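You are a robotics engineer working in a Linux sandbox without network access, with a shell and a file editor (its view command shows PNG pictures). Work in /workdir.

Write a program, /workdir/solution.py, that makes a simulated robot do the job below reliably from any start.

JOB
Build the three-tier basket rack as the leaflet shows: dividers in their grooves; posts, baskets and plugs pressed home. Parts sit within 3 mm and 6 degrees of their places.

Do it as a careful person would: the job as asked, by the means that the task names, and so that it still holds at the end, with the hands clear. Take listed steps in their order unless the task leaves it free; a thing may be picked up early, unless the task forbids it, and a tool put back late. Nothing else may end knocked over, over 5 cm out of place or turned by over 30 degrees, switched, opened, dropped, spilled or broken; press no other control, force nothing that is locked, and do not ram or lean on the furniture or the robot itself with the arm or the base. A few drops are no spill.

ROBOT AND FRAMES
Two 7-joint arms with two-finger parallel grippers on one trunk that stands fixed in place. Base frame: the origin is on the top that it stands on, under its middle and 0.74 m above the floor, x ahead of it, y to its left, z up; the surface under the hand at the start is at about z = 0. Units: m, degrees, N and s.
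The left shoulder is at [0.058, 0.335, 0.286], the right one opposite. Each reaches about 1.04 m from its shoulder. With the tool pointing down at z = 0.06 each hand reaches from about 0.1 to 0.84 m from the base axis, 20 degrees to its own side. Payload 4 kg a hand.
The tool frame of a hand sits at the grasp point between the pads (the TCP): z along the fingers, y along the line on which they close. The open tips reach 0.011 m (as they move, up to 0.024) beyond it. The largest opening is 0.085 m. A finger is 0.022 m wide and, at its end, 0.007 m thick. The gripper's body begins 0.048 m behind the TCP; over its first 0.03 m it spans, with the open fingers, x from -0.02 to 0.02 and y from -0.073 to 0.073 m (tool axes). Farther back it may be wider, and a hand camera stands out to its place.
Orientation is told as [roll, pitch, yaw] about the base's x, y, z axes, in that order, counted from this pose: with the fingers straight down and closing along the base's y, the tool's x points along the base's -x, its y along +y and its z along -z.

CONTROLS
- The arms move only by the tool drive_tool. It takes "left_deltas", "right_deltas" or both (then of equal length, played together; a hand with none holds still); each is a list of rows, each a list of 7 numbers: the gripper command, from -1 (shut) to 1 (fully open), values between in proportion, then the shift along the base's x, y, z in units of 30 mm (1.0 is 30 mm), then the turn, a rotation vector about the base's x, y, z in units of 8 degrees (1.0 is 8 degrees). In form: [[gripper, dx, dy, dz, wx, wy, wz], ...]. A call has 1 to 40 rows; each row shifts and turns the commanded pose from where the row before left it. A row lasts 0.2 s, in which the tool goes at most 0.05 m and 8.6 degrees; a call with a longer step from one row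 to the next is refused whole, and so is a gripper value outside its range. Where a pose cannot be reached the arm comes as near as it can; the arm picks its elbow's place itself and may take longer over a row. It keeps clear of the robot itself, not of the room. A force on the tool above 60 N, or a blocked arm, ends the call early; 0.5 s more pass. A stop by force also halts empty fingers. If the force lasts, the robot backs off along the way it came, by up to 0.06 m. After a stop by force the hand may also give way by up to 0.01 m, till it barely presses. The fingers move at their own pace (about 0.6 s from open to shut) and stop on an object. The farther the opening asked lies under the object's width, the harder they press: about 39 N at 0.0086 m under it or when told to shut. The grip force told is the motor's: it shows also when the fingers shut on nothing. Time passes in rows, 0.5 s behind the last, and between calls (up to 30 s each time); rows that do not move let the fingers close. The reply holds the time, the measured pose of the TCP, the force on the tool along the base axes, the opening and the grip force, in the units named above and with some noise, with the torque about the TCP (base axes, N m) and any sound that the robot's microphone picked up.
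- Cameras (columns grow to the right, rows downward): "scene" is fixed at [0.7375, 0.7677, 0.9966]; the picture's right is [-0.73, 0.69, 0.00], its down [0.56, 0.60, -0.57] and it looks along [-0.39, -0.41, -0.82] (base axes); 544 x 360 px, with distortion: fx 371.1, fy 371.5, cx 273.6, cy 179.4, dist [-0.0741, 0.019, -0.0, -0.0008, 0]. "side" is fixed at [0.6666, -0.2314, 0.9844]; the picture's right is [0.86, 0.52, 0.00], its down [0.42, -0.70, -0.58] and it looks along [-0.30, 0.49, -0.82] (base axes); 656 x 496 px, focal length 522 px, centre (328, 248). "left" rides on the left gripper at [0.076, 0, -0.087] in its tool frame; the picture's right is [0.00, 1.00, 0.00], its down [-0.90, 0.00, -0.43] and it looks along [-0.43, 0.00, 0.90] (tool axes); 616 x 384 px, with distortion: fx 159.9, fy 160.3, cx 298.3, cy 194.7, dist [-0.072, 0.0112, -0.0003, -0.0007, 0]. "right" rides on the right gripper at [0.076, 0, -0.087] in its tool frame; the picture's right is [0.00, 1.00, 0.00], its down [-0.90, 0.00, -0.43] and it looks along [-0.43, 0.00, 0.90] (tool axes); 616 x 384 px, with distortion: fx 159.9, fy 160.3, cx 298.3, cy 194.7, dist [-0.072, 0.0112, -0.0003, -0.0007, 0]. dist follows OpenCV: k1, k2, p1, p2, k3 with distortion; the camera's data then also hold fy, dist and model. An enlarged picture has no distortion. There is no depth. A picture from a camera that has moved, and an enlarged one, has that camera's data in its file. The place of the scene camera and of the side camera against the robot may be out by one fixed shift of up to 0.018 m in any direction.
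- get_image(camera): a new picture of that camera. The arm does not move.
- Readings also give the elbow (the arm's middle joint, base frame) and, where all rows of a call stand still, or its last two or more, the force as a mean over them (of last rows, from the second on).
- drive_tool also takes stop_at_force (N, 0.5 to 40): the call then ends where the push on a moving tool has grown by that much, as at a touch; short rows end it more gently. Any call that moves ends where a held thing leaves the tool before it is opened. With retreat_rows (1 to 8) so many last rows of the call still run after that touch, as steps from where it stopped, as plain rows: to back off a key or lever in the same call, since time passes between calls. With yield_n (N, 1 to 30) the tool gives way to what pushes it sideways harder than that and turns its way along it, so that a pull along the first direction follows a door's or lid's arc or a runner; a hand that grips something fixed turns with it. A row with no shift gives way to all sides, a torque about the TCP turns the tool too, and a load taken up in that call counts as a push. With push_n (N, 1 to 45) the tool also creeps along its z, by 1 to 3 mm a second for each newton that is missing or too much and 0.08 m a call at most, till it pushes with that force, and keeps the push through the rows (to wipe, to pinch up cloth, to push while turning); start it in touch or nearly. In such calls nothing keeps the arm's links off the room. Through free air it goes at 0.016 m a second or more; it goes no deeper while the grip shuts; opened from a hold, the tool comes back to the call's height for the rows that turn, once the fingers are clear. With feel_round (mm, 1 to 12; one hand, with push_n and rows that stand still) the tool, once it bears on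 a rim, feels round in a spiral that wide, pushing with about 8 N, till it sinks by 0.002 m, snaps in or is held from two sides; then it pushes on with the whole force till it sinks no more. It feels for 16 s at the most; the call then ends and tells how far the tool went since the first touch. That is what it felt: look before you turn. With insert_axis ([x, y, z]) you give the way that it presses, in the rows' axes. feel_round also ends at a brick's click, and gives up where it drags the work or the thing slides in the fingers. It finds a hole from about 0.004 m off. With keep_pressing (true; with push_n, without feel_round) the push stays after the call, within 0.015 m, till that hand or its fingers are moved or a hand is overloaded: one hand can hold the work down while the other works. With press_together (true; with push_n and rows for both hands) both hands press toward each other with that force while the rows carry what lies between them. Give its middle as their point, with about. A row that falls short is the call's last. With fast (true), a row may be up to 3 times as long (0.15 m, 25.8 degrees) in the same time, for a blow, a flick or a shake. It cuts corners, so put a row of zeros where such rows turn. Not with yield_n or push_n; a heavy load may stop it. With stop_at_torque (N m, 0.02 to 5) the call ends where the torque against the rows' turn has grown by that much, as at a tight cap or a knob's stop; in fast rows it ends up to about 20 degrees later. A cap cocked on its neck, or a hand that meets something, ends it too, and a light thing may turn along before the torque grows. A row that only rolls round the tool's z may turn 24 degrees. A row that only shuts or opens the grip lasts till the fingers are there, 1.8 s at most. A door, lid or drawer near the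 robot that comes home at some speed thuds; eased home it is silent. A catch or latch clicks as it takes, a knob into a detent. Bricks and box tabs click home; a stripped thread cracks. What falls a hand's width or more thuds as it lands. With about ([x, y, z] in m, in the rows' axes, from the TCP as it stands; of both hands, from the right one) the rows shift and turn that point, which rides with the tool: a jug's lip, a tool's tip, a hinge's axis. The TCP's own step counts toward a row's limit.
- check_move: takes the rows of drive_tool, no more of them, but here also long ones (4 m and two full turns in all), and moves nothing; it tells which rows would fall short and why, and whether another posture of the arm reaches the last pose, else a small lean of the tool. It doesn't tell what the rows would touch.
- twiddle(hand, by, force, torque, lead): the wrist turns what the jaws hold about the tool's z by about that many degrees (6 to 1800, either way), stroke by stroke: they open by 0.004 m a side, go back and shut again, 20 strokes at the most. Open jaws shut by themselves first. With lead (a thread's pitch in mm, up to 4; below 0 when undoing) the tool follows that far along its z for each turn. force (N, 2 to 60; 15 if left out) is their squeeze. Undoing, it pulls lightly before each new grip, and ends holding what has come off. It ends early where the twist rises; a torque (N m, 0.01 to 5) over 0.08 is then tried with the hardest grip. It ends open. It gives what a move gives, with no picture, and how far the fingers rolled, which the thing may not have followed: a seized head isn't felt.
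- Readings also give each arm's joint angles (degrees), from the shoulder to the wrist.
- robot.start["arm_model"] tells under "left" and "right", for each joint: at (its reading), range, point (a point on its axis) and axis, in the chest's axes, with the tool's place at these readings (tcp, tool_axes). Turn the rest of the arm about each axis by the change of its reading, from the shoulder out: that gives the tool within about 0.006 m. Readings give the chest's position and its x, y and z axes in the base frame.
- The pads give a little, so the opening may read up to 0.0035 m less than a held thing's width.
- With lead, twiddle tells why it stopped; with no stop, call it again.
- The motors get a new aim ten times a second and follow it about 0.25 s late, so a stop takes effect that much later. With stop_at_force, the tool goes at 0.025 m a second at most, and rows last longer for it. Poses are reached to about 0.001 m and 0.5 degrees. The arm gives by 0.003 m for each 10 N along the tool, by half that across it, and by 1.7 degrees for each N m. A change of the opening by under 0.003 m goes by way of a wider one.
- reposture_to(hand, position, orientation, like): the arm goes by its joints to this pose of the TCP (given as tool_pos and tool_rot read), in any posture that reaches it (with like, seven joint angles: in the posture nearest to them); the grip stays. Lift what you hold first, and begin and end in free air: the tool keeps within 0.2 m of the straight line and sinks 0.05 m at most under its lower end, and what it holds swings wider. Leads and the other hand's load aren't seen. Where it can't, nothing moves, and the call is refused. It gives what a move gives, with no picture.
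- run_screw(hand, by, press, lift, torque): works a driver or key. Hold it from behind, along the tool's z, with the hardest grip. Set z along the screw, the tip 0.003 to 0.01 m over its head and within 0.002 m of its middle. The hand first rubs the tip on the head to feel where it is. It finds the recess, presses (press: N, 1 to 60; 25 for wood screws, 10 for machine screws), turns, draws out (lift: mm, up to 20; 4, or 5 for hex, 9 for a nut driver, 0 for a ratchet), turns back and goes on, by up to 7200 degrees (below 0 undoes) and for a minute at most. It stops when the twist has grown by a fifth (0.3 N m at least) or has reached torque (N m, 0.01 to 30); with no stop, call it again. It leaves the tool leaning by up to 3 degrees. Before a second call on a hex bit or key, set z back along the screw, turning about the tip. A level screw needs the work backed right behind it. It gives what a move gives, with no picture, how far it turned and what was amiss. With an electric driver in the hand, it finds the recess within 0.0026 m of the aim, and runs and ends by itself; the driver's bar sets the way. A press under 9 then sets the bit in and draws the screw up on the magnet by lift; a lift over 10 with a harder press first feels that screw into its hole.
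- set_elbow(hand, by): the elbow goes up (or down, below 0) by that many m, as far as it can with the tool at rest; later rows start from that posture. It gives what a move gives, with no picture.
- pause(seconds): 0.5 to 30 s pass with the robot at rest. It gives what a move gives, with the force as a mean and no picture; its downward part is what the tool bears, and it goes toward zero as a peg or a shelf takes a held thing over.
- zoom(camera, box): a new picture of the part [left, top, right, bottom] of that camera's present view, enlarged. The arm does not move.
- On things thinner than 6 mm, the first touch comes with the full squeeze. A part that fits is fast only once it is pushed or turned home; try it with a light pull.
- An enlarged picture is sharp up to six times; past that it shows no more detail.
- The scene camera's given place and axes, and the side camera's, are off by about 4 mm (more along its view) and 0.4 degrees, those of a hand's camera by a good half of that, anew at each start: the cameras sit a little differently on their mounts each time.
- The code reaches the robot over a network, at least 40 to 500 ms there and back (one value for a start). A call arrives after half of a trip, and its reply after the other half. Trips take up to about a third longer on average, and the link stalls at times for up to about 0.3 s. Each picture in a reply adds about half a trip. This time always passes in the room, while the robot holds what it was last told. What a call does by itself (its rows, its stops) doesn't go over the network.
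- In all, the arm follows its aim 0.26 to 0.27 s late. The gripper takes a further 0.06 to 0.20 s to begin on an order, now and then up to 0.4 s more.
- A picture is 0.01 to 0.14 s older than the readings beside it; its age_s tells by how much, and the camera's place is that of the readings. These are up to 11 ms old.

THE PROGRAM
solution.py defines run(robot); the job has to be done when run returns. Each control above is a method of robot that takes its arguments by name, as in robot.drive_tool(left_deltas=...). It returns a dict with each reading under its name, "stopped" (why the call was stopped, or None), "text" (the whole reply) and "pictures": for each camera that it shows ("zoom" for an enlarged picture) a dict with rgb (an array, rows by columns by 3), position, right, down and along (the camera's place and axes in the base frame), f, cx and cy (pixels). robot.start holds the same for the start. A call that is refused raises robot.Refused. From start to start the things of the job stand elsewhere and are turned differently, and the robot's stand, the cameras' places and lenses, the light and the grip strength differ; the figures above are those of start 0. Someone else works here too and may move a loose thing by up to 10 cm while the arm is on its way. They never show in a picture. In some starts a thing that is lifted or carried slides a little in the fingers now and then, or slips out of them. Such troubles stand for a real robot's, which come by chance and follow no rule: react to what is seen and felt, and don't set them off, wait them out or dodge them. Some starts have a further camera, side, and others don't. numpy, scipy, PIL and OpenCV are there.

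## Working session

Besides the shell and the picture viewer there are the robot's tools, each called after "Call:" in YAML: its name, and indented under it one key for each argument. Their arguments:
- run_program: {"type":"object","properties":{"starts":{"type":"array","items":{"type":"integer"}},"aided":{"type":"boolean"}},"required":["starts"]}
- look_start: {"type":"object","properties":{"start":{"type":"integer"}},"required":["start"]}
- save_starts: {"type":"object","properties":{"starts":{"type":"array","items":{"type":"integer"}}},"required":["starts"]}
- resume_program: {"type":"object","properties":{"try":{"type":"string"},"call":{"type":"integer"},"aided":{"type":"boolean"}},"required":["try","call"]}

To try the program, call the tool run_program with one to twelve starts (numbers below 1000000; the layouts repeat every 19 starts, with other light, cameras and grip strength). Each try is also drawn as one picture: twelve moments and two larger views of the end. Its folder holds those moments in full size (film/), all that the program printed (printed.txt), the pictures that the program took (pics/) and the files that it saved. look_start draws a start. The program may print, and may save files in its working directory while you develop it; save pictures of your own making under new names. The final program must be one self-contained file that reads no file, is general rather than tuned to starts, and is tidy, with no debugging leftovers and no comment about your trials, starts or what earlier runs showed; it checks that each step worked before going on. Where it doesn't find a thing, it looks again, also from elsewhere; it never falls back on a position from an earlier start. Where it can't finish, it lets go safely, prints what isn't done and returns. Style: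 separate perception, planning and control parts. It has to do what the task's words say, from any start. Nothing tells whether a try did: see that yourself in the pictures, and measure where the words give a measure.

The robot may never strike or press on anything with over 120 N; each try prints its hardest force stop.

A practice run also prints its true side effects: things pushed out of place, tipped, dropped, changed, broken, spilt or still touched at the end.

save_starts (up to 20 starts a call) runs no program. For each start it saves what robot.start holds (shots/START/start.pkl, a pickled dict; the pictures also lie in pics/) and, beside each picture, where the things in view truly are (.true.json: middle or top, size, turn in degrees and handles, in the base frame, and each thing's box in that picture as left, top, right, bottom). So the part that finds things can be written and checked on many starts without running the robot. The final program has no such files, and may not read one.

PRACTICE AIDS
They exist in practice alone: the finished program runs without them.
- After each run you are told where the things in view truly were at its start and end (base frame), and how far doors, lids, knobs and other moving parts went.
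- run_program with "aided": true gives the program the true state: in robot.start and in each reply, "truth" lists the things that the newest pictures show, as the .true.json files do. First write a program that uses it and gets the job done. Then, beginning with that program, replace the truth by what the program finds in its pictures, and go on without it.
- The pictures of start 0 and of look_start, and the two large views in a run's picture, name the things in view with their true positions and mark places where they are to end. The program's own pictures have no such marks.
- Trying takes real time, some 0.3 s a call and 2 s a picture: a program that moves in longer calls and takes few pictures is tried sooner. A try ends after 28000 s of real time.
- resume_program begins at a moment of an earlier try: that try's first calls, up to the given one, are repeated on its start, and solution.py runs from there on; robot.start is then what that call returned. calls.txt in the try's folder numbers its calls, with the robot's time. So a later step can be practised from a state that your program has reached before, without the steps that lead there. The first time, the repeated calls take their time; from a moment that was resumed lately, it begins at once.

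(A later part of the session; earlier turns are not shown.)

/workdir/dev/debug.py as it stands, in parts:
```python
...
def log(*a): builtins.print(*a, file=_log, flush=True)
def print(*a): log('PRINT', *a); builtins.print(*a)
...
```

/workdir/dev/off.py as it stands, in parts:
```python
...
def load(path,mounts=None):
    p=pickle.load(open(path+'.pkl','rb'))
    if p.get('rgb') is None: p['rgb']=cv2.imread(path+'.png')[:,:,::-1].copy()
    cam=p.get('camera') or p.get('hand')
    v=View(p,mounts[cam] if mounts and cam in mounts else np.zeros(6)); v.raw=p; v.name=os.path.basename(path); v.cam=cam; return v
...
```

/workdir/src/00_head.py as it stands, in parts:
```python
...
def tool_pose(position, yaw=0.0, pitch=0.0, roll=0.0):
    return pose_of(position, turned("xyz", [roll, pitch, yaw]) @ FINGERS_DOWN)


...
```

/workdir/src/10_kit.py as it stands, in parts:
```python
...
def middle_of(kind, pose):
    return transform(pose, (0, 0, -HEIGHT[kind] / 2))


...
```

Call:
run_program:
  starts: [21,23,24,25,26,29,30,31,32,34,35,37]
  aided: true

```text
start 21: the program ran to its end; ended at 739 s after 323 calls; force stops 0; side effects: none; picture: runs/018_start21/film.png
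truly, at the start (base frame, m): grey divider middle [0.385, 0.55, 0.037], turned 90.0 degrees; grey divider middle [0.385, 0.595, 0.037], turned 90.0 degrees; grey divider middle [0.385, 0.64, 0.037], turned 90.0 degrees; grey divider middle [0.385, 0.685, 0.037], turned 90.0 degrees; pink basket middle [0.181, -0.038, 0.036], turned -108.0 degrees; yellow basket middle [0.218, 0.605, 0.036], turned 90.0 degrees; short post middle [0.415, -0.105, 0.067], turned 90.0 degrees; short post middle [0.415, -0.059, 0.067], turned 90.0 degrees; short post middle [0.415, -0.013, 0.067], turned 90.0 degrees; short post middle [0.415, 0.033, 0.067], turned 90.0 degrees; short post middle [0.35, -0.105, 0.067], turned 90.0 degrees; short post middle [0.35, -0.059, 0.067], turned 90.0 degrees; short post middle [0.35, -0.013, 0.067], turned 90.0 degrees; short post middle [0.35, 0.033, 0.067], turned 90.0 degrees; domed plug middle [0.323, 0.308, 0.024], turned 180.0 degrees; domed plug middle [0.251, 0.13, 0.024], turned 95.0 degrees
truly, at the end (base frame, m): grey divider middle [0.385, 0.55, 0.037], turned 90.0 degrees; grey divider middle [0.384, 0.599, 0.051], turned 90.0 degrees; grey divider middle [0.385, 0.64, 0.037], turned 90.0 degrees; grey divider middle [0.385, 0.685, 0.037], turned 90.0 degrees; pink basket middle [0.181, -0.038, 0.036], turned -108.0 degrees; yellow basket middle [0.218, 0.605, 0.036], turned 90.0 degrees; short post middle [0.415, -0.105, 0.067], turned 90.0 degrees; short post middle [0.415, -0.059, 0.067], turned 90.0 degrees; short post middle [0.415, -0.013, 0.067], turned 90.0 degrees; short post middle [0.415, 0.033, 0.067], turned 90.0 degrees; short post middle [0.35, -0.105, 0.067], turned 90.0 degrees; short post middle [0.35,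 -0.059, 0.067], turned 90.0 degrees; short post middle [0.35, -0.013, 0.067], turned 90.0 degrees; short post middle [0.35, 0.033, 0.067], turned 90.0 degrees; domed plug middle [0.323, 0.308, 0.024], turned 180.0 degrees; domed plug middle [0.251, 0.13, 0.024], turned 95.0 degrees
divider on the blue basket: the divider did not go in
divider on the blue basket: the divider did not go in
divider on the blue basket: the divider did not go in
divider on the blue basket: the divider did not go back into its holder
divider on the blue basket: the divider did not go back into its holder
divider on the blue basket: the divider did not go back into its holder
divider on the blue basket: the divider did not go back into its holder
divider on the blue basket: the divider did not go back into its holder
divider on the blue basket: the divider did not go back into its holder
divider on the blue basket: the divider did not go back into its holder
divider on the blue basket: the divider did not go back into its holder
divider on the blue basket: the divider did not go back into its holder
divider on the blue basket: the divider did not go back into its holder
Stopped: a step keeps failing.
Stopped: the divider did not go back into its holder.
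Not done: the divider on the blue basket.
Not done: the divider on the blue basket.
Not done: the post on the blue basket.
Not done: the post on the blue basket.
Not done: the post on the blue basket.
Not done: the post on the blue basket.
Not done: the pink basket on the blue basket.
Not done: the divider on the pink basket.
Not done: the post on the pink basket.
Not done: the post on the pink basket.
Not done: the post on the pink basket.
Not done: the post on the pink basket.
Not done: the yellow basket on the pink basket.
Not done: the divider on the yellow basket.
Not done: the plug on the yellow basket.
Not done: the plug on the yellow basket.
Not done: the plug on the yellow basket.
Not done: the plug on the yellow basket.

start 23: the program ran to its end; ended at 1420 s after 550 calls; force stops 0; side effects: none; picture: runs/018_start23/film.png
truly, at the start (base frame, m): grey divider middle [0.385, 0.55, 0.037], turned 90.0 degrees; grey divider middle [0.385, 0.595, 0.037], turned 90.0 degrees; grey divider middle [0.385, 0.64, 0.037], turned 90.0 degrees; grey divider middle [0.385, 0.685, 0.037], turned 90.0 degrees; pink basket middle [0.218, -0.12, 0.036], turned 107.0 degrees; yellow basket middle [0.218, 0.605, 0.036], turned 90.0 degrees; short post middle [0.415, -0.105, 0.067], turned 90.0 degrees; short post middle [0.415, -0.059, 0.067], turned 90.0 degrees; short post middle [0.415, -0.013, 0.067], turned 90.0 degrees; short post middle [0.415, 0.033, 0.067], turned 90.0 degrees; short post middle [0.35, -0.105, 0.067], turned 90.0 degrees; short post middle [0.35, -0.059, 0.067], turned 90.0 degrees; short post middle [0.35, -0.013, 0.067], turned 90.0 degrees; short post middle [0.35, 0.033, 0.067], turned 90.0 degrees; domed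 plug middle [0.349, 0.227, 0.024], turned 164.0 degrees; domed plug middle [0.397, 0.314, 0.024], turned -44.0 degrees
truly, at the end (base frame, m): grey divider middle [0.219, 0.302, 0.157], turned 90.0 degrees; grey divider middle [0.219, 0.261, 0.052], turned 90.0 degrees; grey divider middle [0.22, 0.341, 0.052], turned 90.0 degrees; grey divider middle [0.219, 0.301, 0.262], turned 90.0 degrees; pink basket middle [0.218, 0.301, 0.153], turned 90.0 degrees; yellow basket middle [0.218, 0.301, 0.258], turned 90.0 degrees; short post middle [0.152, 0.411, 0.113], turned 60.0 degrees; short post middle [0.152, 0.411, 0.218], turned 165.0 degrees; short post middle [0.284, 0.411, 0.218], turned 90.0 degrees; short post middle [0.152, 0.191, 0.218], turned 120.0 degrees; short post middle [0.284, 0.191, 0.113], turned 150.0 degrees; short post middle [0.284, 0.411, 0.113], turned -166.0 degrees; short post middle [0.152, 0.191, 0.113], turned 134.0 degrees; short post middle [0.284, 0.191, 0.218], turned 135.0 degrees; domed plug middle [0.284, 0.191, 0.283], turned 103.0 degrees; domed plug middle [0.284, 0.411, 0.283], turned 31.0 degrees
plug on the yellow basket: the plug is not where it was seen
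plug on the yellow basket: reposture_to was refused: it found no way there; nothing moved
plug on the yellow basket: reposture_to was refused: it found no way there; nothing moved
plug on the yellow basket: the plug was put down
plug on the yellow basket: reposture_to was refused: it found no way there; nothing moved
plug on the yellow basket: reposture_to was refused: it found no way there; nothing moved
plug on the yellow basket: the plug was put down
plug on the yellow basket: reposture_to was refused: it found no way there; nothing moved
plug on the yellow basket: reposture_to was refused: it found no way there; nothing moved
plug on the yellow basket: the plug was put down
plug on the yellow basket: reposture_to was refused: it found no way there; nothing moved
plug on the yellow basket: reposture_to was refused: it found no way there; nothing moved
plug on the yellow basket: the plug was put down
Stopped: a step keeps failing.
Not done: the plug on the yellow basket.

start 24: the program ran to its end; ended at 1351 s after 444 calls; force stops 0; side effects: none; picture: runs/018_start24/film.png
truly, at the start (base frame, m): grey divider middle [0.385, 0.55, 0.037], turned 90.0 degrees; grey divider middle [0.385, 0.595, 0.037], turned 90.0 degrees; grey divider middle [0.385, 0.64, 0.037], turned 90.0 degrees; grey divider middle [0.385, 0.685, 0.037], turned 90.0 degrees; pink basket middle [0.218, -0.005, 0.036], turned 90.0 degrees; yellow basket middle [0.218, 0.605, 0.036], turned 90.0 degrees; short post middle [0.415, -0.105, 0.067], turned 90.0 degrees; short post middle [0.415, -0.059, 0.067], turned 90.0 degrees; short post middle [0.415, -0.013, 0.067], turned 90.0 degrees; short post middle [0.415, 0.033, 0.067], turned 90.0 degrees;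 short post middle [0.35, -0.105, 0.067], turned 90.0 degrees; short post middle [0.35, -0.059, 0.067], turned 90.0 degrees; short post middle [0.35, -0.013, 0.067], turned 90.0 degrees; short post middle [0.35, 0.033, 0.067], turned 90.0 degrees; domed plug middle [0.489, -0.167, 0.012], turned -53.0 degrees; domed plug middle [0.406, 0.322, 0.024], turned 110.0 degrees
truly, at the end (base frame, m): grey divider middle [0.219, 0.301, 0.157], turned 90.0 degrees; grey divider middle [0.219, 0.261, 0.052], turned 90.0 degrees; grey divider middle [0.22, 0.341, 0.052], turned 90.0 degrees; grey divider middle [0.218, 0.302, 0.262], turned 90.0 degrees; pink basket middle [0.218, 0.301, 0.153], turned 90.0 degrees; yellow basket middle [0.218, 0.301, 0.258], turned 90.0 degrees; short post middle [0.153, 0.411, 0.218], turned 149.0 degrees; short post middle [0.285, 0.411, 0.218], turned 105.0 degrees; short post middle [0.152, 0.191, 0.218], turned 134.0 degrees; short post middle [0.284, 0.191, 0.218], turned 134.0 degrees; short post middle [0.152, 0.411, 0.113], turned 105.0 degrees; short post middle [0.152, 0.191, 0.113], turned 135.0 degrees; short post middle [0.284, 0.191, 0.113], turned 134.0 degrees; short post middle [0.284, 0.411, 0.113], turned 120.0 degrees; domed plug middle [0.153, 0.412, 0.283], turned 98.0 degrees; domed plug middle [0.285, 0.411, 0.283], turned 124.0 degrees
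post on the pink basket: the post did not go in
The rack is built.

start 25: the program ran to its end; ended at 1027 s after 430 calls; force stops 0; side effects: none; picture: runs/018_start25/film.png
truly, at the start (base frame, m): grey divider middle [0.385, 0.55, 0.037], turned 90.0 degrees; grey divider middle [0.385, 0.595, 0.037], turned 90.0 degrees; grey divider middle [0.385, 0.64, 0.037], turned 90.0 degrees; grey divider middle [0.385, 0.685, 0.037], turned 90.0 degrees; pink basket middle [0.208, -0.026, 0.036], turned 76.0 degrees; yellow basket middle [0.218, 0.605, 0.036], turned 90.0 degrees; short post middle [0.415, -0.105, 0.067], turned 90.0 degrees; short post middle [0.415, -0.059, 0.067], turned 90.0 degrees; short post middle [0.415, -0.013, 0.067], turned 90.0 degrees; short post middle [0.415, 0.033, 0.067], turned 90.0 degrees; short post middle [0.35, -0.105, 0.067], turned 90.0 degrees; short post middle [0.35, -0.059, 0.067], turned 90.0 degrees; short post middle [0.35, -0.013, 0.067], turned 90.0 degrees; short post middle [0.35, 0.033, 0.067], turned 90.0 degrees; domed plug middle [0.455, -0.071, 0.024], turned 46.0 degrees; domed plug middle [0.483, 0.229, 0.012], turned -153.0 degrees
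truly, at the end (base frame, m): grey divider middle [0.22, 0.301, 0.157], turned 90.0 degrees; grey divider middle [0.221, 0.259, 0.052], turned 90.0 degrees; grey divider middle [0.22, 0.339, 0.052], turned 90.0 degrees; grey divider middle [0.219, 0.3, 0.262], turned 90.0 degrees; pink basket middle [0.219, 0.3, 0.153], turned 90.0 degrees; yellow basket middle [0.219, 0.3, 0.258], turned 90.0 degrees; short post middle [0.153, 0.41, 0.218], turned 148.0 degrees; short post middle [0.285, 0.41, 0.218], turned 104.0 degrees; short post middle [0.154, 0.19, 0.218], turned 118.0 degrees; short post middle [0.286, 0.19, 0.218], turned 133.0 degrees; short post middle [0.153, 0.41, 0.113], turned 60.0 degrees; short post middle [0.285, 0.41, 0.113], turned -165.0 degrees; short post middle [0.285, 0.19, 0.113], turned 134.0 degrees; short post middle [0.153, 0.19, 0.113], turned 120.0 degrees; domed plug middle [0.153, 0.41, 0.283], turned 122.0 degrees; domed plug middle [0.153, 0.19, 0.283], turned 116.0 degrees
post on the blue basket: the post did not go in
post on the pink basket: the post did not go in
yellow basket on the pink basket: the yellow basket did not go in
The rack is built.

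start 26: the program ran to its end; ended at 911 s after 417 calls; force stops 0; side effects: none; picture: runs/018_start26/film.png
truly, at the start (base frame, m): grey divider middle [0.385, 0.55, 0.037], turned 90.0 degrees; grey divider middle [0.385, 0.595, 0.037], turned 90.0 degrees; grey divider middle [0.385, 0.64, 0.037], turned 90.0 degrees; grey divider middle [0.385, 0.685, 0.037], turned 90.0 degrees; pink basket middle [0.218, -0.005, 0.036], turned 90.0 degrees; yellow basket middle [0.218, 0.605, 0.036], turned 90.0 degrees; short post middle [0.415, -0.105, 0.067], turned 90.0 degrees; short post middle [0.415, -0.059, 0.067], turned 90.0 degrees; short post middle [0.415, -0.013, 0.067], turned 90.0 degrees; short post middle [0.415, 0.033, 0.067], turned 90.0 degrees; short post middle [0.35, -0.105, 0.067], turned 90.0 degrees; short post middle [0.35, -0.059, 0.067], turned 90.0 degrees; short post middle [0.35, -0.013, 0.067], turned 90.0 degrees; short post middle [0.35, 0.033, 0.067], turned 90.0 degrees; domed plug middle [0.171, 0.147, 0.024], turned 69.0 degrees; domed plug middle [0.488, -0.151, 0.012], turned -72.0 degrees
truly, at the end (base frame, m): grey divider middle [0.22, 0.298, 0.157], turned 90.0 degrees; grey divider middle [0.22, 0.258, 0.052], turned 90.0 degrees; grey divider middle [0.219, 0.338, 0.052], turned 90.0 degrees; grey divider middle [0.219, 0.299, 0.262], turned 90.0 degrees; pink basket middle [0.219, 0.299, 0.153], turned 90.0 degrees; yellow basket middle [0.219, 0.299, 0.258], turned 90.0 degrees; short post middle [0.153, 0.409, 0.218], turned 165.0 degrees; short post middle [0.285, 0.409, 0.218], turned 93.0 degrees; short post middle [0.153, 0.189, 0.218], turned 120.0 degrees; short post middle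 [0.285, 0.189, 0.218], turned 132.0 degrees; short post middle [0.153, 0.409, 0.113], turned 87.0 degrees; short post middle [0.153, 0.189, 0.113], turned 134.0 degrees; short post middle [0.285, 0.189, 0.113], turned 135.0 degrees; short post middle [0.285, 0.409, 0.113], turned 136.0 degrees; domed plug middle [0.284, 0.189, 0.284], turned 54.0 degrees; domed plug middle [0.153, 0.409, 0.283], turned 78.0 degrees
post on the pink basket: the post did not go in
plug on the yellow basket: the plug did not go in
plug on the yellow basket: the plug did not go in
The rack is built.

start 29: the program ran to its end; ended at 652 s after 279 calls; force stops 0; side effects: none; picture: runs/018_start29/film.png
truly, at the start (base frame, m): grey divider middle [0.385, 0.55, 0.037], turned 90.0 degrees; grey divider middle [0.385, 0.595, 0.037], turned 90.0 degrees; grey divider middle [0.385, 0.64, 0.037], turned 90.0 degrees; grey divider middle [0.385, 0.685, 0.037], turned 90.0 degrees; pink basket middle [0.192, 0.0, 0.036], turned 117.0 degrees; yellow basket middle [0.218, 0.605, 0.036], turned 90.0 degrees; short post middle [0.415, -0.105, 0.067], turned 90.0 degrees; short post middle [0.415, -0.059, 0.067], turned 90.0 degrees; short post middle [0.415, -0.013, 0.067], turned 90.0 degrees; short post middle [0.415, 0.033, 0.067], turned 90.0 degrees; short post middle [0.35, -0.105, 0.067], turned 90.0 degrees; short post middle [0.35, -0.059, 0.067], turned 90.0 degrees; short post middle [0.35, -0.013, 0.067], turned 90.0 degrees; short post middle [0.35, 0.033, 0.067], turned 90.0 degrees; domed plug middle [0.438, 0.108, 0.024], turned -152.0 degrees; domed plug middle [0.452, 0.317, 0.024], turned -158.0 degrees
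truly, at the end (base frame, m): grey divider middle [0.385, 0.55, 0.037], turned 90.0 degrees; grey divider middle [0.217, 0.26, 0.052], turned 90.0 degrees; grey divider middle [0.384, 0.6, 0.051], turned 90.0 degrees; grey divider middle [0.385, 0.685, 0.037], turned 90.0 degrees; pink basket middle [0.192, 0.0, 0.036], turned 117.0 degrees; yellow basket middle [0.218, 0.605, 0.036], turned 90.0 degrees; short post middle [0.415, -0.105, 0.067], turned 90.0 degrees; short post middle [0.415, -0.059, 0.067], turned 90.0 degrees; short post middle [0.415, -0.013, 0.067], turned 90.0 degrees; short post middle [0.415, 0.033, 0.067], turned 90.0 degrees; short post middle [0.35, -0.105, 0.067], turned 90.0 degrees; short post middle [0.35, -0.059, 0.067], turned 90.0 degrees; short post middle [0.35, -0.013, 0.067], turned 90.0 degrees; short post middle [0.35, 0.033, 0.067], turned 90.0 degrees; domed plug middle [0.438, 0.108, 0.024], turned -152.0 degrees; domed plug middle [0.452, 0.317, 0.024], turned -158.0 degrees
divider on the blue basket: the divider slipped from the fingers
divider on the blue basket: the left arm was stopped: stopped (left hand): the held thing left the tool; the commanded pose is now the measured one
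divider on the blue basket: the divider did not go in
divider on the blue basket: the divider did not go in
divider on the blue basket: the divider did not go in
divider on the blue basket: the divider was put down
divider on the blue basket: the divider did not go in
divider on the blue basket: the divider did not go in
divider on the blue basket: the divider did not go in
divider on the blue basket: the divider did not go back into its holder
divider on the blue basket: the divider did not go back into its holder
divider on the blue basket: the divider did not go back into its holder
divider on the blue basket: the divider did not go back into its holder
Stopped: a step keeps failing.
Stopped: the divider did not go back into its holder.
Not done: the divider on the blue basket.
Not done: the divider on the blue basket.
Not done: the post on the blue basket.
Not done: the post on the blue basket.
Not done: the post on the blue basket.
Not done: the post on the blue basket.
Not done: the pink basket on the blue basket.
Not done: the divider on the pink basket.
Not done: the post on the pink basket.
Not done: the post on the pink basket.
Not done: the post on the pink basket.
Not done: the post on the pink basket.
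Not done: the yellow basket on the pink basket.
Not done: the divider on the yellow basket.
Not done: the plug on the yellow basket.
Not done: the plug on the yellow basket.
Not done: the plug on the yellow basket.
Not done: the plug on the yellow basket.

start 30: the program ran to its end; ended at 948 s after 396 calls; force stops 0; side effects: none; picture: runs/018_start30/film.png
truly, at the start (base frame, m): grey divider middle [0.385, 0.55, 0.037], turned 90.0 degrees; grey divider middle [0.385, 0.595, 0.037], turned 90.0 degrees; grey divider middle [0.385, 0.64, 0.037], turned 90.0 degrees; grey divider middle [0.385, 0.685, 0.037], turned 90.0 degrees; pink basket middle [0.189, 0.021, 0.036], turned -115.0 degrees; yellow basket middle [0.218, 0.605, 0.036], turned 90.0 degrees; short post middle [0.415, -0.105, 0.067], turned 90.0 degrees; short post middle [0.415, -0.059, 0.067], turned 90.0 degrees; short post middle [0.415, -0.013, 0.067], turned 90.0 degrees; short post middle [0.415, 0.033, 0.067], turned 90.0 degrees; short post middle [0.35, -0.105, 0.067], turned 90.0 degrees; short post middle [0.35, -0.059, 0.067], turned 90.0 degrees; short post middle [0.35, -0.013, 0.067], turned 90.0 degrees; short post middle [0.35, 0.033, 0.067], turned 90.0 degrees; domed plug middle [0.439, 0.108, 0.024], turned 0.0 degrees; domed plug middle [0.452, -0.053, 0.024], turned 4.0 degrees
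truly, at the end (base frame, m): grey divider middle [0.218, 0.3, 0.157], turned 90.0 degrees; grey divider middle [0.219, 0.26, 0.052], turned 90.0 degrees; grey divider middle [0.219, 0.339, 0.052], turned 90.0 degrees; grey divider middle [0.217, 0.299, 0.262], turned 89.0 degrees; pink basket middle [0.218, 0.3, 0.153], turned -90.0 degrees; yellow basket middle [0.218, 0.3, 0.258], turned 89.0 degrees; short post middle [0.153, 0.41, 0.218], turned 150.0 degrees; short post middle [0.285, 0.409, 0.218], turned 105.0 degrees; short post middle [0.151, 0.19, 0.218], turned 134.0 degrees; short post middle [0.283, 0.189, 0.218], turned 134.0 degrees; short post middle [0.152, 0.41, 0.113], turned 60.0 degrees; short post middle [0.152, 0.19, 0.113], turned 60.0 degrees; short post middle [0.284, 0.41, 0.113], turned -166.0 degrees; short post middle [0.284, 0.19, 0.113], turned 119.0 degrees; domed plug middle [0.283, 0.189, 0.283], turned 29.0 degrees; domed plug middle [0.153, 0.41, 0.283], turned 79.0 degrees
The rack is built.

start 31: the program ran to its end; ended at 993 s after 384 calls; force stops 0; side effects: none; picture: runs/018_start31/film.png
truly, at the start (base frame, m): grey divider middle [0.435, 0.55, 0.037], turned 90.0 degrees; grey divider middle [0.435, 0.595, 0.037], turned 90.0 degrees; grey divider middle [0.435, 0.64, 0.037], turned 90.0 degrees; grey divider middle [0.435, 0.685, 0.037], turned 90.0 degrees; pink basket middle [0.205, 0.009, 0.036], turned -78.0 degrees; yellow basket middle [0.268, 0.605, 0.036], turned 90.0 degrees; short post middle [0.465, -0.105, 0.067], turned 90.0 degrees; short post middle [0.465, -0.059, 0.067], turned 90.0 degrees; short post middle [0.465, -0.013, 0.067], turned 90.0 degrees;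 short post middle [0.465, 0.033, 0.067], turned 90.0 degrees; short post middle [0.4, -0.105, 0.067], turned 90.0 degrees; short post middle [0.4, -0.059, 0.067], turned 90.0 degrees; short post middle [0.4, -0.013, 0.067], turned 90.0 degrees; short post middle [0.4, 0.033, 0.067], turned 90.0 degrees; domed plug middle [0.418, 0.127, 0.024], turned 135.0 degrees; domed plug middle [0.422, -0.141, 0.024], turned 4.0 degrees
truly, at the end (base frame, m): grey divider middle [0.267, 0.3, 0.157], turned 90.0 degrees; grey divider middle [0.27, 0.26, 0.052], turned 90.0 degrees; grey divider middle [0.269, 0.34, 0.052], turned 91.0 degrees; grey divider middle [0.267, 0.299, 0.262], turned 90.0 degrees; pink basket middle [0.268, 0.3, 0.153], turned -90.0 degrees; yellow basket middle [0.268, 0.3, 0.258], turned 90.0 degrees; short post middle [0.201, 0.409, 0.218], turned -150.0 degrees; short post middle [0.333, 0.41, 0.218], turned 134.0 degrees; short post middle [0.203, 0.189, 0.218], turned 120.0 degrees; short post middle [0.335, 0.19, 0.218], turned 134.0 degrees; short post middle [0.201, 0.409, 0.113], turned 90.0 degrees; short post middle [0.203, 0.189, 0.113], turned 149.0 degrees; short post middle [0.335, 0.19, 0.113], turned 135.0 degrees; short post middle [0.333, 0.41, 0.113], turned 90.0 degrees; domed plug middle [0.334, 0.41, 0.283], turned 135.0 degrees; domed plug middle [0.203, 0.19, 0.283], turned 19.0 degrees
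post on the pink basket: the post did not go in
The rack is built.

start 32: the program ran to its end; ended at 1297 s after 435 calls; force stops 0; side effects: none; picture: runs/018_start32/film.png
truly, at the start (base frame, m): grey divider middle [0.385, 0.55, 0.037], turned 90.0 degrees; grey divider middle [0.385, 0.595, 0.037], turned 90.0 degrees; grey divider middle [0.385, 0.64, 0.037], turned 90.0 degrees; grey divider middle [0.385, 0.685, 0.037], turned 90.0 degrees; pink basket middle [0.182, -0.023, 0.036], turned 79.0 degrees; yellow basket middle [0.218, 0.605, 0.036], turned 90.0 degrees; short post middle [0.415, -0.105, 0.067], turned 90.0 degrees; short post middle [0.415, -0.059, 0.067], turned 90.0 degrees; short post middle [0.415, -0.013, 0.067], turned 90.0 degrees; short post middle [0.415, 0.033, 0.067], turned 90.0 degrees; short post middle [0.35, -0.105, 0.067], turned 90.0 degrees; short post middle [0.35, -0.059, 0.067], turned 90.0 degrees; short post middle [0.35, -0.013, 0.067], turned 90.0 degrees; short post middle [0.35, 0.033, 0.067], turned 90.0 degrees; domed plug middle [0.456, -0.017, 0.024], turned 65.0 degrees; domed plug middle [0.443, 0.258, 0.024], turned -92.0 degrees
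truly, at the end (base frame, m): grey divider middle [0.22, 0.3, 0.157], turned 90.0 degrees; grey divider middle [0.22, 0.259, 0.052], turned 90.0 degrees; grey divider middle [0.22, 0.339, 0.052], turned 90.0 degrees; grey divider middle [0.217, 0.3, 0.262], turned 90.0 degrees; pink basket middle [0.219, 0.3, 0.153], turned 90.0 degrees; yellow basket middle [0.219, 0.3, 0.258], turned 90.0 degrees; short post middle [0.153, 0.41, 0.218], turned 150.0 degrees; short post middle [0.285, 0.409, 0.218], turned 104.0 degrees; short post middle [0.153, 0.19, 0.218], turned 134.0 degrees; short post middle [0.285, 0.189, 0.218], turned 134.0 degrees; short post middle [0.153, 0.41, 0.113], turned 89.0 degrees; short post middle [0.285, 0.409, 0.113], turned -165.0 degrees; short post middle [0.285, 0.189, 0.113], turned 135.0 degrees; short post middle [0.152, 0.19, 0.113], turned 29.0 degrees; domed plug middle [0.153, 0.41, 0.283], turned 155.0 degrees; domed plug middle [0.284, 0.19, 0.284], turned -123.0 degrees
The rack is built.

start 34: the program ran to its end; ended at 1152 s after 446 calls; force stops 0; side effects: desk cap on the floor; picture: runs/018_start34/film.png
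truly, at the start (base frame, m): grey divider middle [0.385, 0.55, 0.037], turned 90.0 degrees; grey divider middle [0.385, 0.595, 0.037], turned 90.0 degrees; grey divider middle [0.385, 0.64, 0.037], turned 90.0 degrees; grey divider middle [0.385, 0.685, 0.037], turned 90.0 degrees; pink basket middle [0.218, -0.005, 0.036], turned 90.0 degrees; yellow basket middle [0.218, 0.605, 0.036], turned 90.0 degrees; short post middle [0.415, -0.105, 0.067], turned 90.0 degrees; short post middle [0.415, -0.059, 0.067], turned 90.0 degrees; short post middle [0.415, -0.013, 0.067], turned 90.0 degrees; short post middle [0.415, 0.033, 0.067], turned 90.0 degrees; short post middle [0.35, -0.105, 0.067], turned 90.0 degrees; short post middle [0.35, -0.059, 0.067], turned 90.0 degrees; short post middle [0.35, -0.013, 0.067], turned 90.0 degrees; short post middle [0.35, 0.033, 0.067], turned 90.0 degrees; domed plug middle [0.381, 0.376, 0.024], turned 40.0 degrees; domed plug middle [0.487, 0.01, 0.012], turned -170.0 degrees
truly, at the end (base frame, m): grey divider middle [0.22, 0.299, 0.157], turned 90.0 degrees; grey divider middle [0.219, 0.259, 0.052], turned 90.0 degrees; grey divider middle [0.219, 0.339, 0.052], turned 90.0 degrees; grey divider middle [0.219, 0.299, 0.262], turned 90.0 degrees; pink basket middle [0.219, 0.3, 0.153], turned 90.0 degrees; yellow basket middle [0.219, 0.3, 0.258], turned 90.0 degrees; short post middle [0.153, 0.41, 0.218], turned 149.0 degrees; short post middle [0.285, 0.409, 0.218], turned 104.0 degrees; short post middle [0.153, 0.19, 0.218], turned 134.0 degrees; short post middle [0.285, 0.19, 0.218], turned 134.0 degrees; short post middle [0.153, 0.41, 0.113], turned 150.0 degrees; short post middle [0.285, 0.41, 0.113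], turned 102.0 degrees; short post middle [0.285, 0.19, 0.113], turned 134.0 degrees; short post middle [0.153, 0.19, 0.113], turned 135.0 degrees; domed plug middle [1.51, 0.354, -0.73], turned 81.0 degrees; domed plug middle [0.285, 0.409, 0.283], turned -170.0 degrees
post on the blue basket: the post did not go in
plug on the yellow basket: the plug slipped from the fingers
plug on the yellow basket: the left arm was stopped: stopped (left hand): the held thing left the tool; the commanded pose is now the measured one
Stopped: a further plug is not to be seen.
Not done: the plug on the yellow basket.

start 35: the program ran to its end; ended at 1038 s after 478 calls; force stops 0; side effects: none; picture: runs/018_start35/film.png
truly, at the start (base frame, m): grey divider middle [0.385, 0.55, 0.037], turned 90.0 degrees; grey divider middle [0.385, 0.595, 0.037], turned 90.0 degrees; grey divider middle [0.385, 0.64, 0.037], turned 90.0 degrees; grey divider middle [0.385, 0.685, 0.037], turned 90.0 degrees; pink basket middle [0.163, -0.082, 0.036], turned -91.0 degrees; yellow basket middle [0.218, 0.605, 0.036], turned 90.0 degrees; short post middle [0.415, -0.105, 0.067], turned 90.0 degrees; short post middle [0.415, -0.059, 0.067], turned 90.0 degrees; short post middle [0.415, -0.013, 0.067], turned 90.0 degrees; short post middle [0.415, 0.033, 0.067], turned 90.0 degrees; short post middle [0.35, -0.105, 0.067], turned 90.0 degrees; short post middle [0.35, -0.059, 0.067], turned 90.0 degrees; short post middle [0.35, -0.013, 0.067], turned 90.0 degrees; short post middle [0.35, 0.033, 0.067], turned 90.0 degrees; domed plug middle [0.436, 0.188, 0.024], turned -82.0 degrees; domed plug middle [0.384, 0.376, 0.024], turned 102.0 degrees
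truly, at the end (base frame, m): grey divider middle [0.218, 0.299, 0.157], turned 90.0 degrees; grey divider middle [0.216, 0.259, 0.052], turned 90.0 degrees; grey divider middle [0.218, 0.339, 0.052], turned 90.0 degrees; grey divider middle [0.22, 0.299, 0.262], turned 90.0 degrees; pink basket middle [0.218, 0.299, 0.153], turned -90.0 degrees; yellow basket middle [0.218, 0.299, 0.258], turned 90.0 degrees; short post middle [0.152, 0.409, 0.218], turned 150.0 degrees; short post middle [0.284, 0.409, 0.218], turned 104.0 degrees; short post middle [0.152, 0.189, 0.218], turned 150.0 degrees; short post middle [0.284, 0.189, 0.218], turned 135.0 degrees; short post middle [0.284, 0.409, 0.113], turned 104.0 degrees; short post middle [0.285, 0.189, 0.113], turned 147.0 degrees; short post middle [0.152, 0.189, 0.113], turned 135.0 degrees; short post middle [0.152, 0.409, 0.113], turned 106.0 degrees; domed plug middle [0.152, 0.189, 0.283], turned -65.0 degrees; domed plug middle [0.284, 0.189, 0.283], turned 57.0 degrees
divider on the blue basket: the divider is not in its place
post on the blue basket: the post did not go in
post on the pink basket: the post did not go in
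The rack is built.

start 37: the program ran to its end; ended at 953 s after 392 calls; force stops 0; side effects: none; picture: runs/018_start37/film.png
truly, at the start (base frame, m): grey divider middle [0.385, 0.55, 0.037], turned 90.0 degrees; grey divider middle [0.385, 0.595, 0.037], turned 90.0 degrees; grey divider middle [0.385, 0.64, 0.037], turned 90.0 degrees; grey divider middle [0.385, 0.685, 0.037], turned 90.0 degrees; pink basket middle [0.2, 0.021, 0.036], turned -108.0 degrees; yellow basket middle [0.218, 0.605, 0.036], turned 90.0 degrees; short post middle [0.415, -0.105, 0.067], turned 90.0 degrees; short post middle [0.415, -0.059, 0.067], turned 90.0 degrees; short post middle [0.415, -0.013, 0.067], turned 90.0 degrees; short post middle [0.415, 0.033, 0.067], turned 90.0 degrees; short post middle [0.35, -0.105, 0.067], turned 90.0 degrees; short post middle [0.35, -0.059, 0.067], turned 90.0 degrees; short post middle [0.35, -0.013, 0.067], turned 90.0 degrees; short post middle [0.35, 0.033, 0.067], turned 90.0 degrees; domed plug middle [0.34, 0.382, 0.024], turned -50.0 degrees; domed plug middle [0.485, 0.18, 0.012], turned -21.0 degrees
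truly, at the end (base frame, m): grey divider middle [0.219, 0.298, 0.157], turned 90.0 degrees; grey divider middle [0.218, 0.258, 0.052], turned 90.0 degrees; grey divider middle [0.218, 0.338, 0.052], turned 90.0 degrees; grey divider middle [0.219, 0.299, 0.262], turned 90.0 degrees; pink basket middle [0.218, 0.299, 0.153], turned -90.0 degrees; yellow basket middle [0.218, 0.299, 0.258], turned 90.0 degrees; short post middle [0.152, 0.409, 0.218], turned 165.0 degrees; short post middle [0.284, 0.409, 0.218], turned 90.0 degrees; short post middle [0.151, 0.189, 0.218], turned 119.0 degrees; short post middle [0.283, 0.189, 0.218], turned 135.0 degrees; short post middle [0.152, 0.409, 0.113], turned 90.0 degrees; short post middle [0.152, 0.189, 0.113], turned 134.0 degrees; short post middle [0.284, 0.409, 0.113], turned -166.0 degrees; short post middle [0.283, 0.189, 0.113], turned 118.0 degrees; domed plug middle [0.284, 0.409, 0.283], turned 10.0 degrees; domed plug middle [0.152, 0.189, 0.284], turned -65.0 degrees
The rack is built.
```

```bash
cd /workdir; sed -n '/@_calibrate/p' runs/018_start21/log.txt | cut -c1-200; sed -n '/@choose_grasp/,$p' runs/018_start21/log.txt | grep -v ">>" | cut -c1-185 | head -52
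```

```text
  @_calibrate [218.1 300.7  71.9] [-0.   0.  89.7] [array([-0.16,  3.09,  1.06,  0.18, -0.1 ,  0.18]), array([-1.07,  0.46,  4.24,  0.12, -0.2 ,  0.31])] (2.9s)
  @choose_grasp ===== divider [0.3853 0.5958 0.061 ] left hold 1.00 passing=False cost 3.05 (2.9s)
#77 t=286.6 l drive g=-0.48 d=[0. 0. 0.]  -> [0.3255, 0.5738, 0.3299] [0.1, -16.8, 100.0] F[0.0, -0.2, -1.1] T[-0.03, 0.01, -0.01] w=0.0227 
#78 t=291.9 l repos err=[-0.6  0.  -0.7] dq=1.1 -> [0.3844, 0.5358, 0.1193] [-0.1, -25.0, 179.9] F[0.3, -0.2, 0.2] T[0.02, 0.0, -0.03] w=0.0227 
#79 zoom left confirm
  @search divider 0.56@[383, 595, 37] (0.8s)
  @search divider  (0.0s)
  @confirm True [382.5 595.3  61.1] [ 0.   0.  -0.4] (0.9s)
#80 t=294.7 l repos err=[ 0.2  0.6 -0.2] dq=1.2 -> [0.3827, 0.5959, 0.1199] [0.1, -24.9, 179.8] F[0.5, -0.1, -0.6] T[0.0, 0.02, -0.01] w=0.0227 
#81 t=298.5 l drive g=-0.48 d=[ -0.2  -0.6 -59.8] stop=6 -> [0.3825, 0.5952, 0.0606] [0.0, -25.0, 179.8] F[0.2, 0.3, -0.6] T[0.0, 0.01, 0.01] w=0.0227 
#82 t=300.0 l drive g=-1.00 d=[0. 0. 0.]  -> [0.3826, 0.5951, 0.0607] [0.0, -25.0, 179.8] F[-0.1, -0.8, 0.1] T[0.05, -0.04, 0.01] w=0.0026 
#83 t=303.8 l drive g=-1.00 d=[ 0.  0. 60.] stop=12 -> [0.3827, 0.595, 0.1203] [0.0, -25.0, 179.8] F[0.3, -0.1, -1.2] T[-0.03, 0.02, 0.02] w=0.0026 
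#84 t=307.3 l repos err=[-0.9 -0.4 -0.3] dq=1.5 -> [0.2171, 0.2604, 0.2452] [-0.2, -25.1, 179.7] F[0.2, -0.3, -0.3] T[-0.01, 0.0, -0.02] w=0.0026 
#85 t=309.6 l repos err=[ 0.2 -0.2 -0.2] dq=1.6 -> [0.2182, 0.2606, 0.1353] [0.2, -24.9, 179.6] F[0.1, -0.5, -0.1] T[-0.01, -0.01, 0.0] w=0.0026 
#86 zoom left bring
      TRUE grey divider [0.22, 0.261, 0.111] yaw 90.0 tilt 0
  @sight_basket blue 101 [217.2 300.1  71.9] [-0.1 -0.  89.7] d=[-0.6  0.9  0. ] [-0.1 -0.  -0.1] (0.1s)
  @bring seat [217.  260.1  75.9] [ -0.    0.1 179.7] (0.7s)
#87 t=311.3 l repos err=[ 0.3  0.4 -0.2] dq=0.3 -> [0.2173, 0.2605, 0.1273] [0.1, -25.0, 179.6] F[0.4, -0.6, -0.4] T[-0.01, 0.02, 0.0] w=0.0026 
#88 t=314.4 l drive g=-1.00 d=[  0.   0. -60.] stop=4 -> [0.2175, 0.2606, 0.0886] [0.2, -25.0, 179.6] F[0.1, -0.6, 1.1] T[-0.01, 0.03, -0.01] w=0.0026 STOP:stopped in row 12 (left hand)
  @entered divider False at [ 0.5  0.5 13.1]
#89 t=317.2 l drive g=-1.00 d=[ 0.   0.  38.9] stop=8 -> [0.2167, 0.2601, 0.1286] [0.2, -24.9, 179.6] F[0.6, 0.2, -0.4] T[-0.01, 0.0, -0.03] w=0.0026 
#90 t=318.3 l drive g=-1.00 d=[0. 0. 8.]  -> [0.2167, 0.2596, 0.137] [0.1, -24.9, 179.6] F[-0.2, -0.8, -0.7] T[-0.01, -0.01, 0.03] w=0.0026 
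PRINT divider on the blue basket: the divider did not go in
#91 t=319.5 l repos err=[-0.4 -0.2 -0. ] dq=1.8 -> [0.2166, 0.2599, 0.1355] [0.1, -24.9, 179.6] F[-1.0, 0.0, 0.2] T[-0.01, -0.01, 0.02] w=0.0026 
#92 t=324.8 r repos err=[-0.5  0.3  0.2] dq=5.1 -> [0.3147, -0.0407, 0.3348] [-30.4, -2.3, 160.5] F[0.2, 0.0, -0.5] T[-0.03, -0.01, 0.0] w=0.0852 
#93 t=329.7 r repos err=[0.2 0.1 0.3] dq=6.0 -> [0.1879, 0.0889, 0.311] [-0.1, -47.0, 80.1] F[0.8, 0.0, 0.1] T[0.04, 0.01, -0.02] w=0.0852 
#94 zoom right _side_view
      TRUE grey divider [0.219, 0.26, 0.099] yaw 90.0 tilt 0
  @best divider 0.25 [218.6 259.8 132. ] [  0.1  -0.2 179.6] d=[-2.1  0.1 -3.9] [ 0.  -0.3 -0. ] foot=[ 1.8 -0.1 -3.9] (0.6s)
#95 zoom left bring
  @sight_basket blue 99 [217.1 300.4  72. ] [-0.1 -0.1 89.5] d=[0.3 0.1 0.1] [-0.  -0.  -0.1] (0.2s)
  @bring seat [216.8 260.4  76. ] [ -0.1   0.1 179.5] (1.2s)
#96 t=332.6 l repos err=[-0.5  0.4  0.2] dq=0.3 -> [0.2163, 0.2608, 0.1278] [0.1, -24.9, 179.6] F[0.2, 0.2, 0.1] T[0.0, 0.03, -0.01] w=0.0026 
#97 t=335.8 l drive g=-1.00 d=[  0.   0. -60.] stop=4 -> [0.2171, 0.2606, 0.0885] [0.2, -25.0, 179.6] F[0.4, 0.2, 0.3] T[0.0, 0.06, 0.02] w=0.0026 STOP:stopped in row 12 (left hand): th
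  @entered divider False at [ 0.3  0.2 12.9]
#98 t=338.6 l drive g=-1.00 d=[ 0.   0.  39.1] stop=8 -> [0.2173, 0.2608, 0.1276] [0.2, -24.9, 179.6] F[0.3, -0.3, -0.8] T[0.02, -0.01, -0.01] w=0.0026 
#99 t=339.6 l repos err=[-0.2  0.3 -0. ] dq=0.4 -> [0.2166, 0.2587, 0.1275] [0.1, -24.9, 179.6] F[-0.3, 0.3, -0.8] T[0.03, -0.02, 0.01] w=0.0026 
#100 t=341.0 l drive g=-1.00 d=[  0.   0. -60.] stop=4 -> [0.2163, 0.2588, 0.1246] [0.2, -25.0, 179.6] F[-0.7, -0.2, 1.4] T[0.0, 0.01, -0.02] w=0.0026 STOP:stopped in row 3 (left hand):
  @entered divider False at [-0.5 -1.6 49. ]
#101 t=342.0 l drive g=-1.00 d=[0.  0.  2.9] stop=8 -> [0.2166, 0.2586, 0.128] [0.2, -24.8, 179.6] F[-0.3, -0.4, 0.2] T[-0.03, 0.0, 0.01] w=0.0026 
#102 t=343.1 l repos err=[ 0.1  0.3 -0.1] dq=0.5 -> [0.217, 0.2627, 0.1275] [0.2, -24.9, 179.6] F[-0.2, -0.5, -0.3] T[0.04, 0.02, -0.03] w=0.0026 
#103 t=346.2 l drive g=-1.00 d=[  0.   0. -60.] stop=4 -> [0.2171, 0.2621, 0.0896] [0.6, -24.9, 179.5] F[0.5, -2.7, -0.4] T[-0.09, -0.04, 0.06] w=0.0026 STOP:stopped in row 11 (left han
  @entered divider False at [ 0.3  1.7 14. ]
#104 t=349.1 l drive g=-1.00 d=[ 0.  0. 38.] stop=8 -> [0.2173, 0.2625, 0.1283] [0.0, -24.8, 179.5] F[-0.4, 0.0, 0.8] T[0.01, -0.05, 0.0] w=0.0026 
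#105 t=350.1 l drive g=-1.00 d=[0. 0. 8.]  -> [0.2176, 0.2626, 0.1353] [0.0, -24.8, 179.5] F[-0.3, -0.7, 0.2] T[-0.02, 0.01, -0.01] w=0.0026 
PRINT divider on the blue basket: the divider did not go in
#106 t=355.1 r repos err=[-0.2 -0.4 -0.2] dq=1.6 -> [0.3139, -0.0397, 0.3353] [-30.4, -2.3, 161.1] F[0.1, -0.2, -1.8] T[-0.02, 0.02, 0.0] w=0.0852 
#107 t=360.1 r repos err=[ 0.  -0.2  0.3] dq=3.4 -> [0.33, -0.3302, 0.3803] [0.0, 0.1, -140.1] F[-0.3, -0.2, -0.7] T[0.02, 0.01, 0.01] w=0.0852 
#108 t=361.3 l repos err=[ 0.2  0.1 -0.5] dq=1.9 -> [0.217, 0.2605, 0.1351] [0.0, -24.9, 179.5] F[-0.8, 1.1, -0.3] T[0.01, -0.04, -0.01] w=0.0026 
#109 t=365.6 r repos err=[0.4 0.4 0. ] dq=10.6 -> [0.3228, -0.0758, 0.333] [-28.0, -8.0, 171.3] F[0.2, 0.3, -0.7] T[0.0, 0.02, -0.01] w=0.0852 
#110 t=369.6 r repos err=[-0.5  0.4  0.2] dq=6.5 -> [0.2479, 0.0902, 0.3105] [0.0, -46.8, 100.2] F[0.2, 0.4, 0.8] T[0.01, 0.01, -0.01] w=0.0852 
#111 zoom right _side_view
```

```bash
cd /workdir && cat > tmp/loaderr.py <<'E'
exec(open('/workdir/dev/off.py').read())
import re
for d in sorted(glob.glob('/workdir/runs/'+sys.argv[1])):
    L=open(d+'/log.txt').read().split('\n'); fails=[]; n=0
    for l in L:
        m=re.match(r'#(\d+)',l)
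        if m: n=int(m[1])
        if 'did not go in' in l or 'slipped' in l: fails.append((n,'F' if 'go in' in l else 'SLIP'))
    out=[]
    for f in sorted(glob.glob(d+'/c*.pkl')):
        p=pickle.load(open(f,'rb'))
        if not p.get('load') or p['tag'] not in ('bring','measure_load'): continue
        kind,c,P,h=p['load']
        if p['tag']=='measure_load' and kind!='basket': continue
        T=[t for t in p['readings'].get('truth') or [] if kind in t['name']]
        if not T: continue
        m=middle_of(kind,P); t=min(T,key=lambda t:np.linalg.norm(t['centre']-m)); e=(t['centre']-m)*1000
        if np.linalg.norm(e)>40: continue
        R=p['readings']; r,pp,y=R[h+'_tool_rot']; Tl=tool_pose(R[h+'_tool_pos'],y,0,0); e=e@Tl[:3,:3]*(1,1,-1)
        out.append((int(f[-8:-4]),f"{kind[:2]}{h[0]}({e[0]:.0f},{e[1]:.0f},{e[2]:.0f}){'t%d'%t['tilt'] if t['tilt'] else ''}"))
    print(d[-7:],' '.join(x for _,x in sorted(out+fails)[:34]))
E
python tmp/loaderr.py '018*'
```

```text
start21 dil(2,-0,-0) F dil(2,-0,-13) F dil(2,-1,-13) F
start23 dil(2,0,0) dil(2,-0,0) pol(1,0,-0) pol(1,0,-1) pol(1,0,0) pol(0,1,-0) bal(1,-1,-1)t1 bal(1,-1,-1) dil(2,0,1) pol(0,0,-0)t1 pol(1,-0,-1) pol(2,0,0) pol(1,-0,-1) bal(-1,1,-1)t1 bal(-0,1,-0) dil(1,0,0) pll(1,0,-0) pll(1,0,-0)t1
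start24 dil(1,0,0) dil(3,-1,0) pol(2,-0,-0) pol(3,0,-0) pol(2,0,-0) pol(1,1,0) bal(1,-1,-0)t1 bal(1,1,-1) dil(0,-0,1) pol(2,0,-0) pol(2,0,-0) pol(2,-0,0) F pol(-2,0,-1) pol(1,-0,-1) bal(-1,1,-1)t1 bal(-0,-1,-1) dil(0,-0,-1) pll(0,1,-0) pll(0,0,0)t1
start25 dil(1,-0,0) dil(2,-0,-0) pol(1,-0,-1) pol(2,-0,-1) F pol(-1,0,-0) por(-1,-0,1) por(-1,0,0) bar(-0,-0,-1)t1 bar(-1,1,2) dil(1,0,1) pol(2,0,0) pol(1,-0,-1) F pol(1,-0,0) pol(2,-0,-1) pol(2,0,0) bal(-1,1,-1)t1 bal(0,-1,-0)t1 F bal(-0,-1,-0)t1 bal(-1,-1,-0) dil(-0,0,0) pll(1,0,-1) pll(1,0,-0)
start26 dil(1,-0,1) dil(2,0,0) pol(0,0,-0) pol(1,1,-0) pol(1,0,-0) pol(-1,-1,-3)t1 bal(-1,-1,-1)t1 bal(0,2,-0) dil(1,-0,0) pol(0,0,-3) F pol(1,1,1) pol(0,-0,0) pol(-1,0,-1) pol(0,0,-1) bal(2,2,-1)t1 bal(1,-1,-1) dil(0,-0,0) pll(-0,-1,-0)t2 F pll(-1,0,1)t1 F pll(-1,0,3)t1
start29 dil(1,0,-24)t1 SLIP dil(3,0,-0) F dil(1,-0,0) F dil(0,0,1)t1 F dil(1,-0,-18) F dil(1,-1,0)t1 F dil(1,-1,-0)t1 F
start30 dil(3,-0,0) dil(3,0,-0) pol(1,-0,-1) pol(1,1,-0) por(-1,1,-1) por(1,-0,-1) bar(0,1,0)t1 bar(-1,-1,0) dil(2,-0,0) pol(1,0,-0)t1 pol(2,-0,-0)t1 pol(1,-0,-1) pol(2,-0,-1) bal(-0,1,-1)t1 bal(-0,0,-1) dil(1,0,0) pll(-0,-0,-0) pll(-0,-0,-0)
start31 dil(1,-1,-0) dil(0,-1,-0) pol(1,-0,-0) pol(0,1,-0) pol(2,0,-0) pol(0,1,-1) bal(1,-0,-0)t1 bal(1,1,0) dil(1,-0,-0) pol(2,-0,-1) F pol(-1,0,0) pol(1,-0,-0) pol(1,0,0) pol(2,-0,0)t1 bal(1,-1,-1)t1 bal(1,1,1) dil(-1,0,1) pll(-0,1,0) pll(1,-1,0)t1
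start32 dil(1,-0,-0) dil(2,-0,0) pol(1,1,-0) pol(1,-0,-0) pol(0,1,0)t1 pol(0,1,-0) bal(0,-0,-1)t1 bal(1,-0,0) dil(1,-0,0) pol(2,-0,-0) pol(1,-0,-1) pol(1,0,-0) pol(1,0,-1) bal(-1,1,-1)t1 bal(-1,-0,-0) dil(-0,-0,-2) pll(-1,-0,0)t1 pll(-0,-0,-1)
start34 dil(3,-1,-1) dil(3,0,0) pol(2,1,-0) F pol(-0,0,-2) por(1,1,1)t1 por(3,-0,-0) por(1,0,-0) bar(1,-1,-1)t1 bar(1,0,0) dil(2,-0,-8) pol(2,0,-0) pol(1,-0,-1) pol(1,0,-1) pol(2,0,0) bal(0,1,-1)t1 bal(1,0,-0) dil(1,0,0) SLIP pll(1,1,-0)
start35 dil(4,1,0) dil(2,-0,-0) pol(1,1,-0) F pol(2,-1,1) pol(2,0,-1) pol(-1,0,-0) pol(3,-0,-0) bal(0,-1,-8)t2 bal(1,-0,-1) dil(2,0,1) pol(0,0,-0) F pol(2,-1,1) por(-0,-2,-0) pol(1,0,-0) pol(1,-0,-0) bal(1,1,-0)t1 bal(1,-0,-1) dil(1,-0,1)t1 pll(-1,0,-0) pll(1,-0,-2)
start37 dil(2,-0,1) dil(3,-0,-0)t1 pol(1,0,-0) pol(1,1,-0) pol(-0,0,-0) pol(2,0,-0) bal(-0,-1,-1)t1 bal(-1,-1,-0) dil(2,-0,0) pol(0,-0,-0) pol(0,0,-0)t1 pol(1,-0,-0) pol(-0,-0,0) bal(-0,1,-1)t1 bal(-0,-0,0) dil(2,-0,0) pll(1,0,-1) pll(-0,0,0)t1
```

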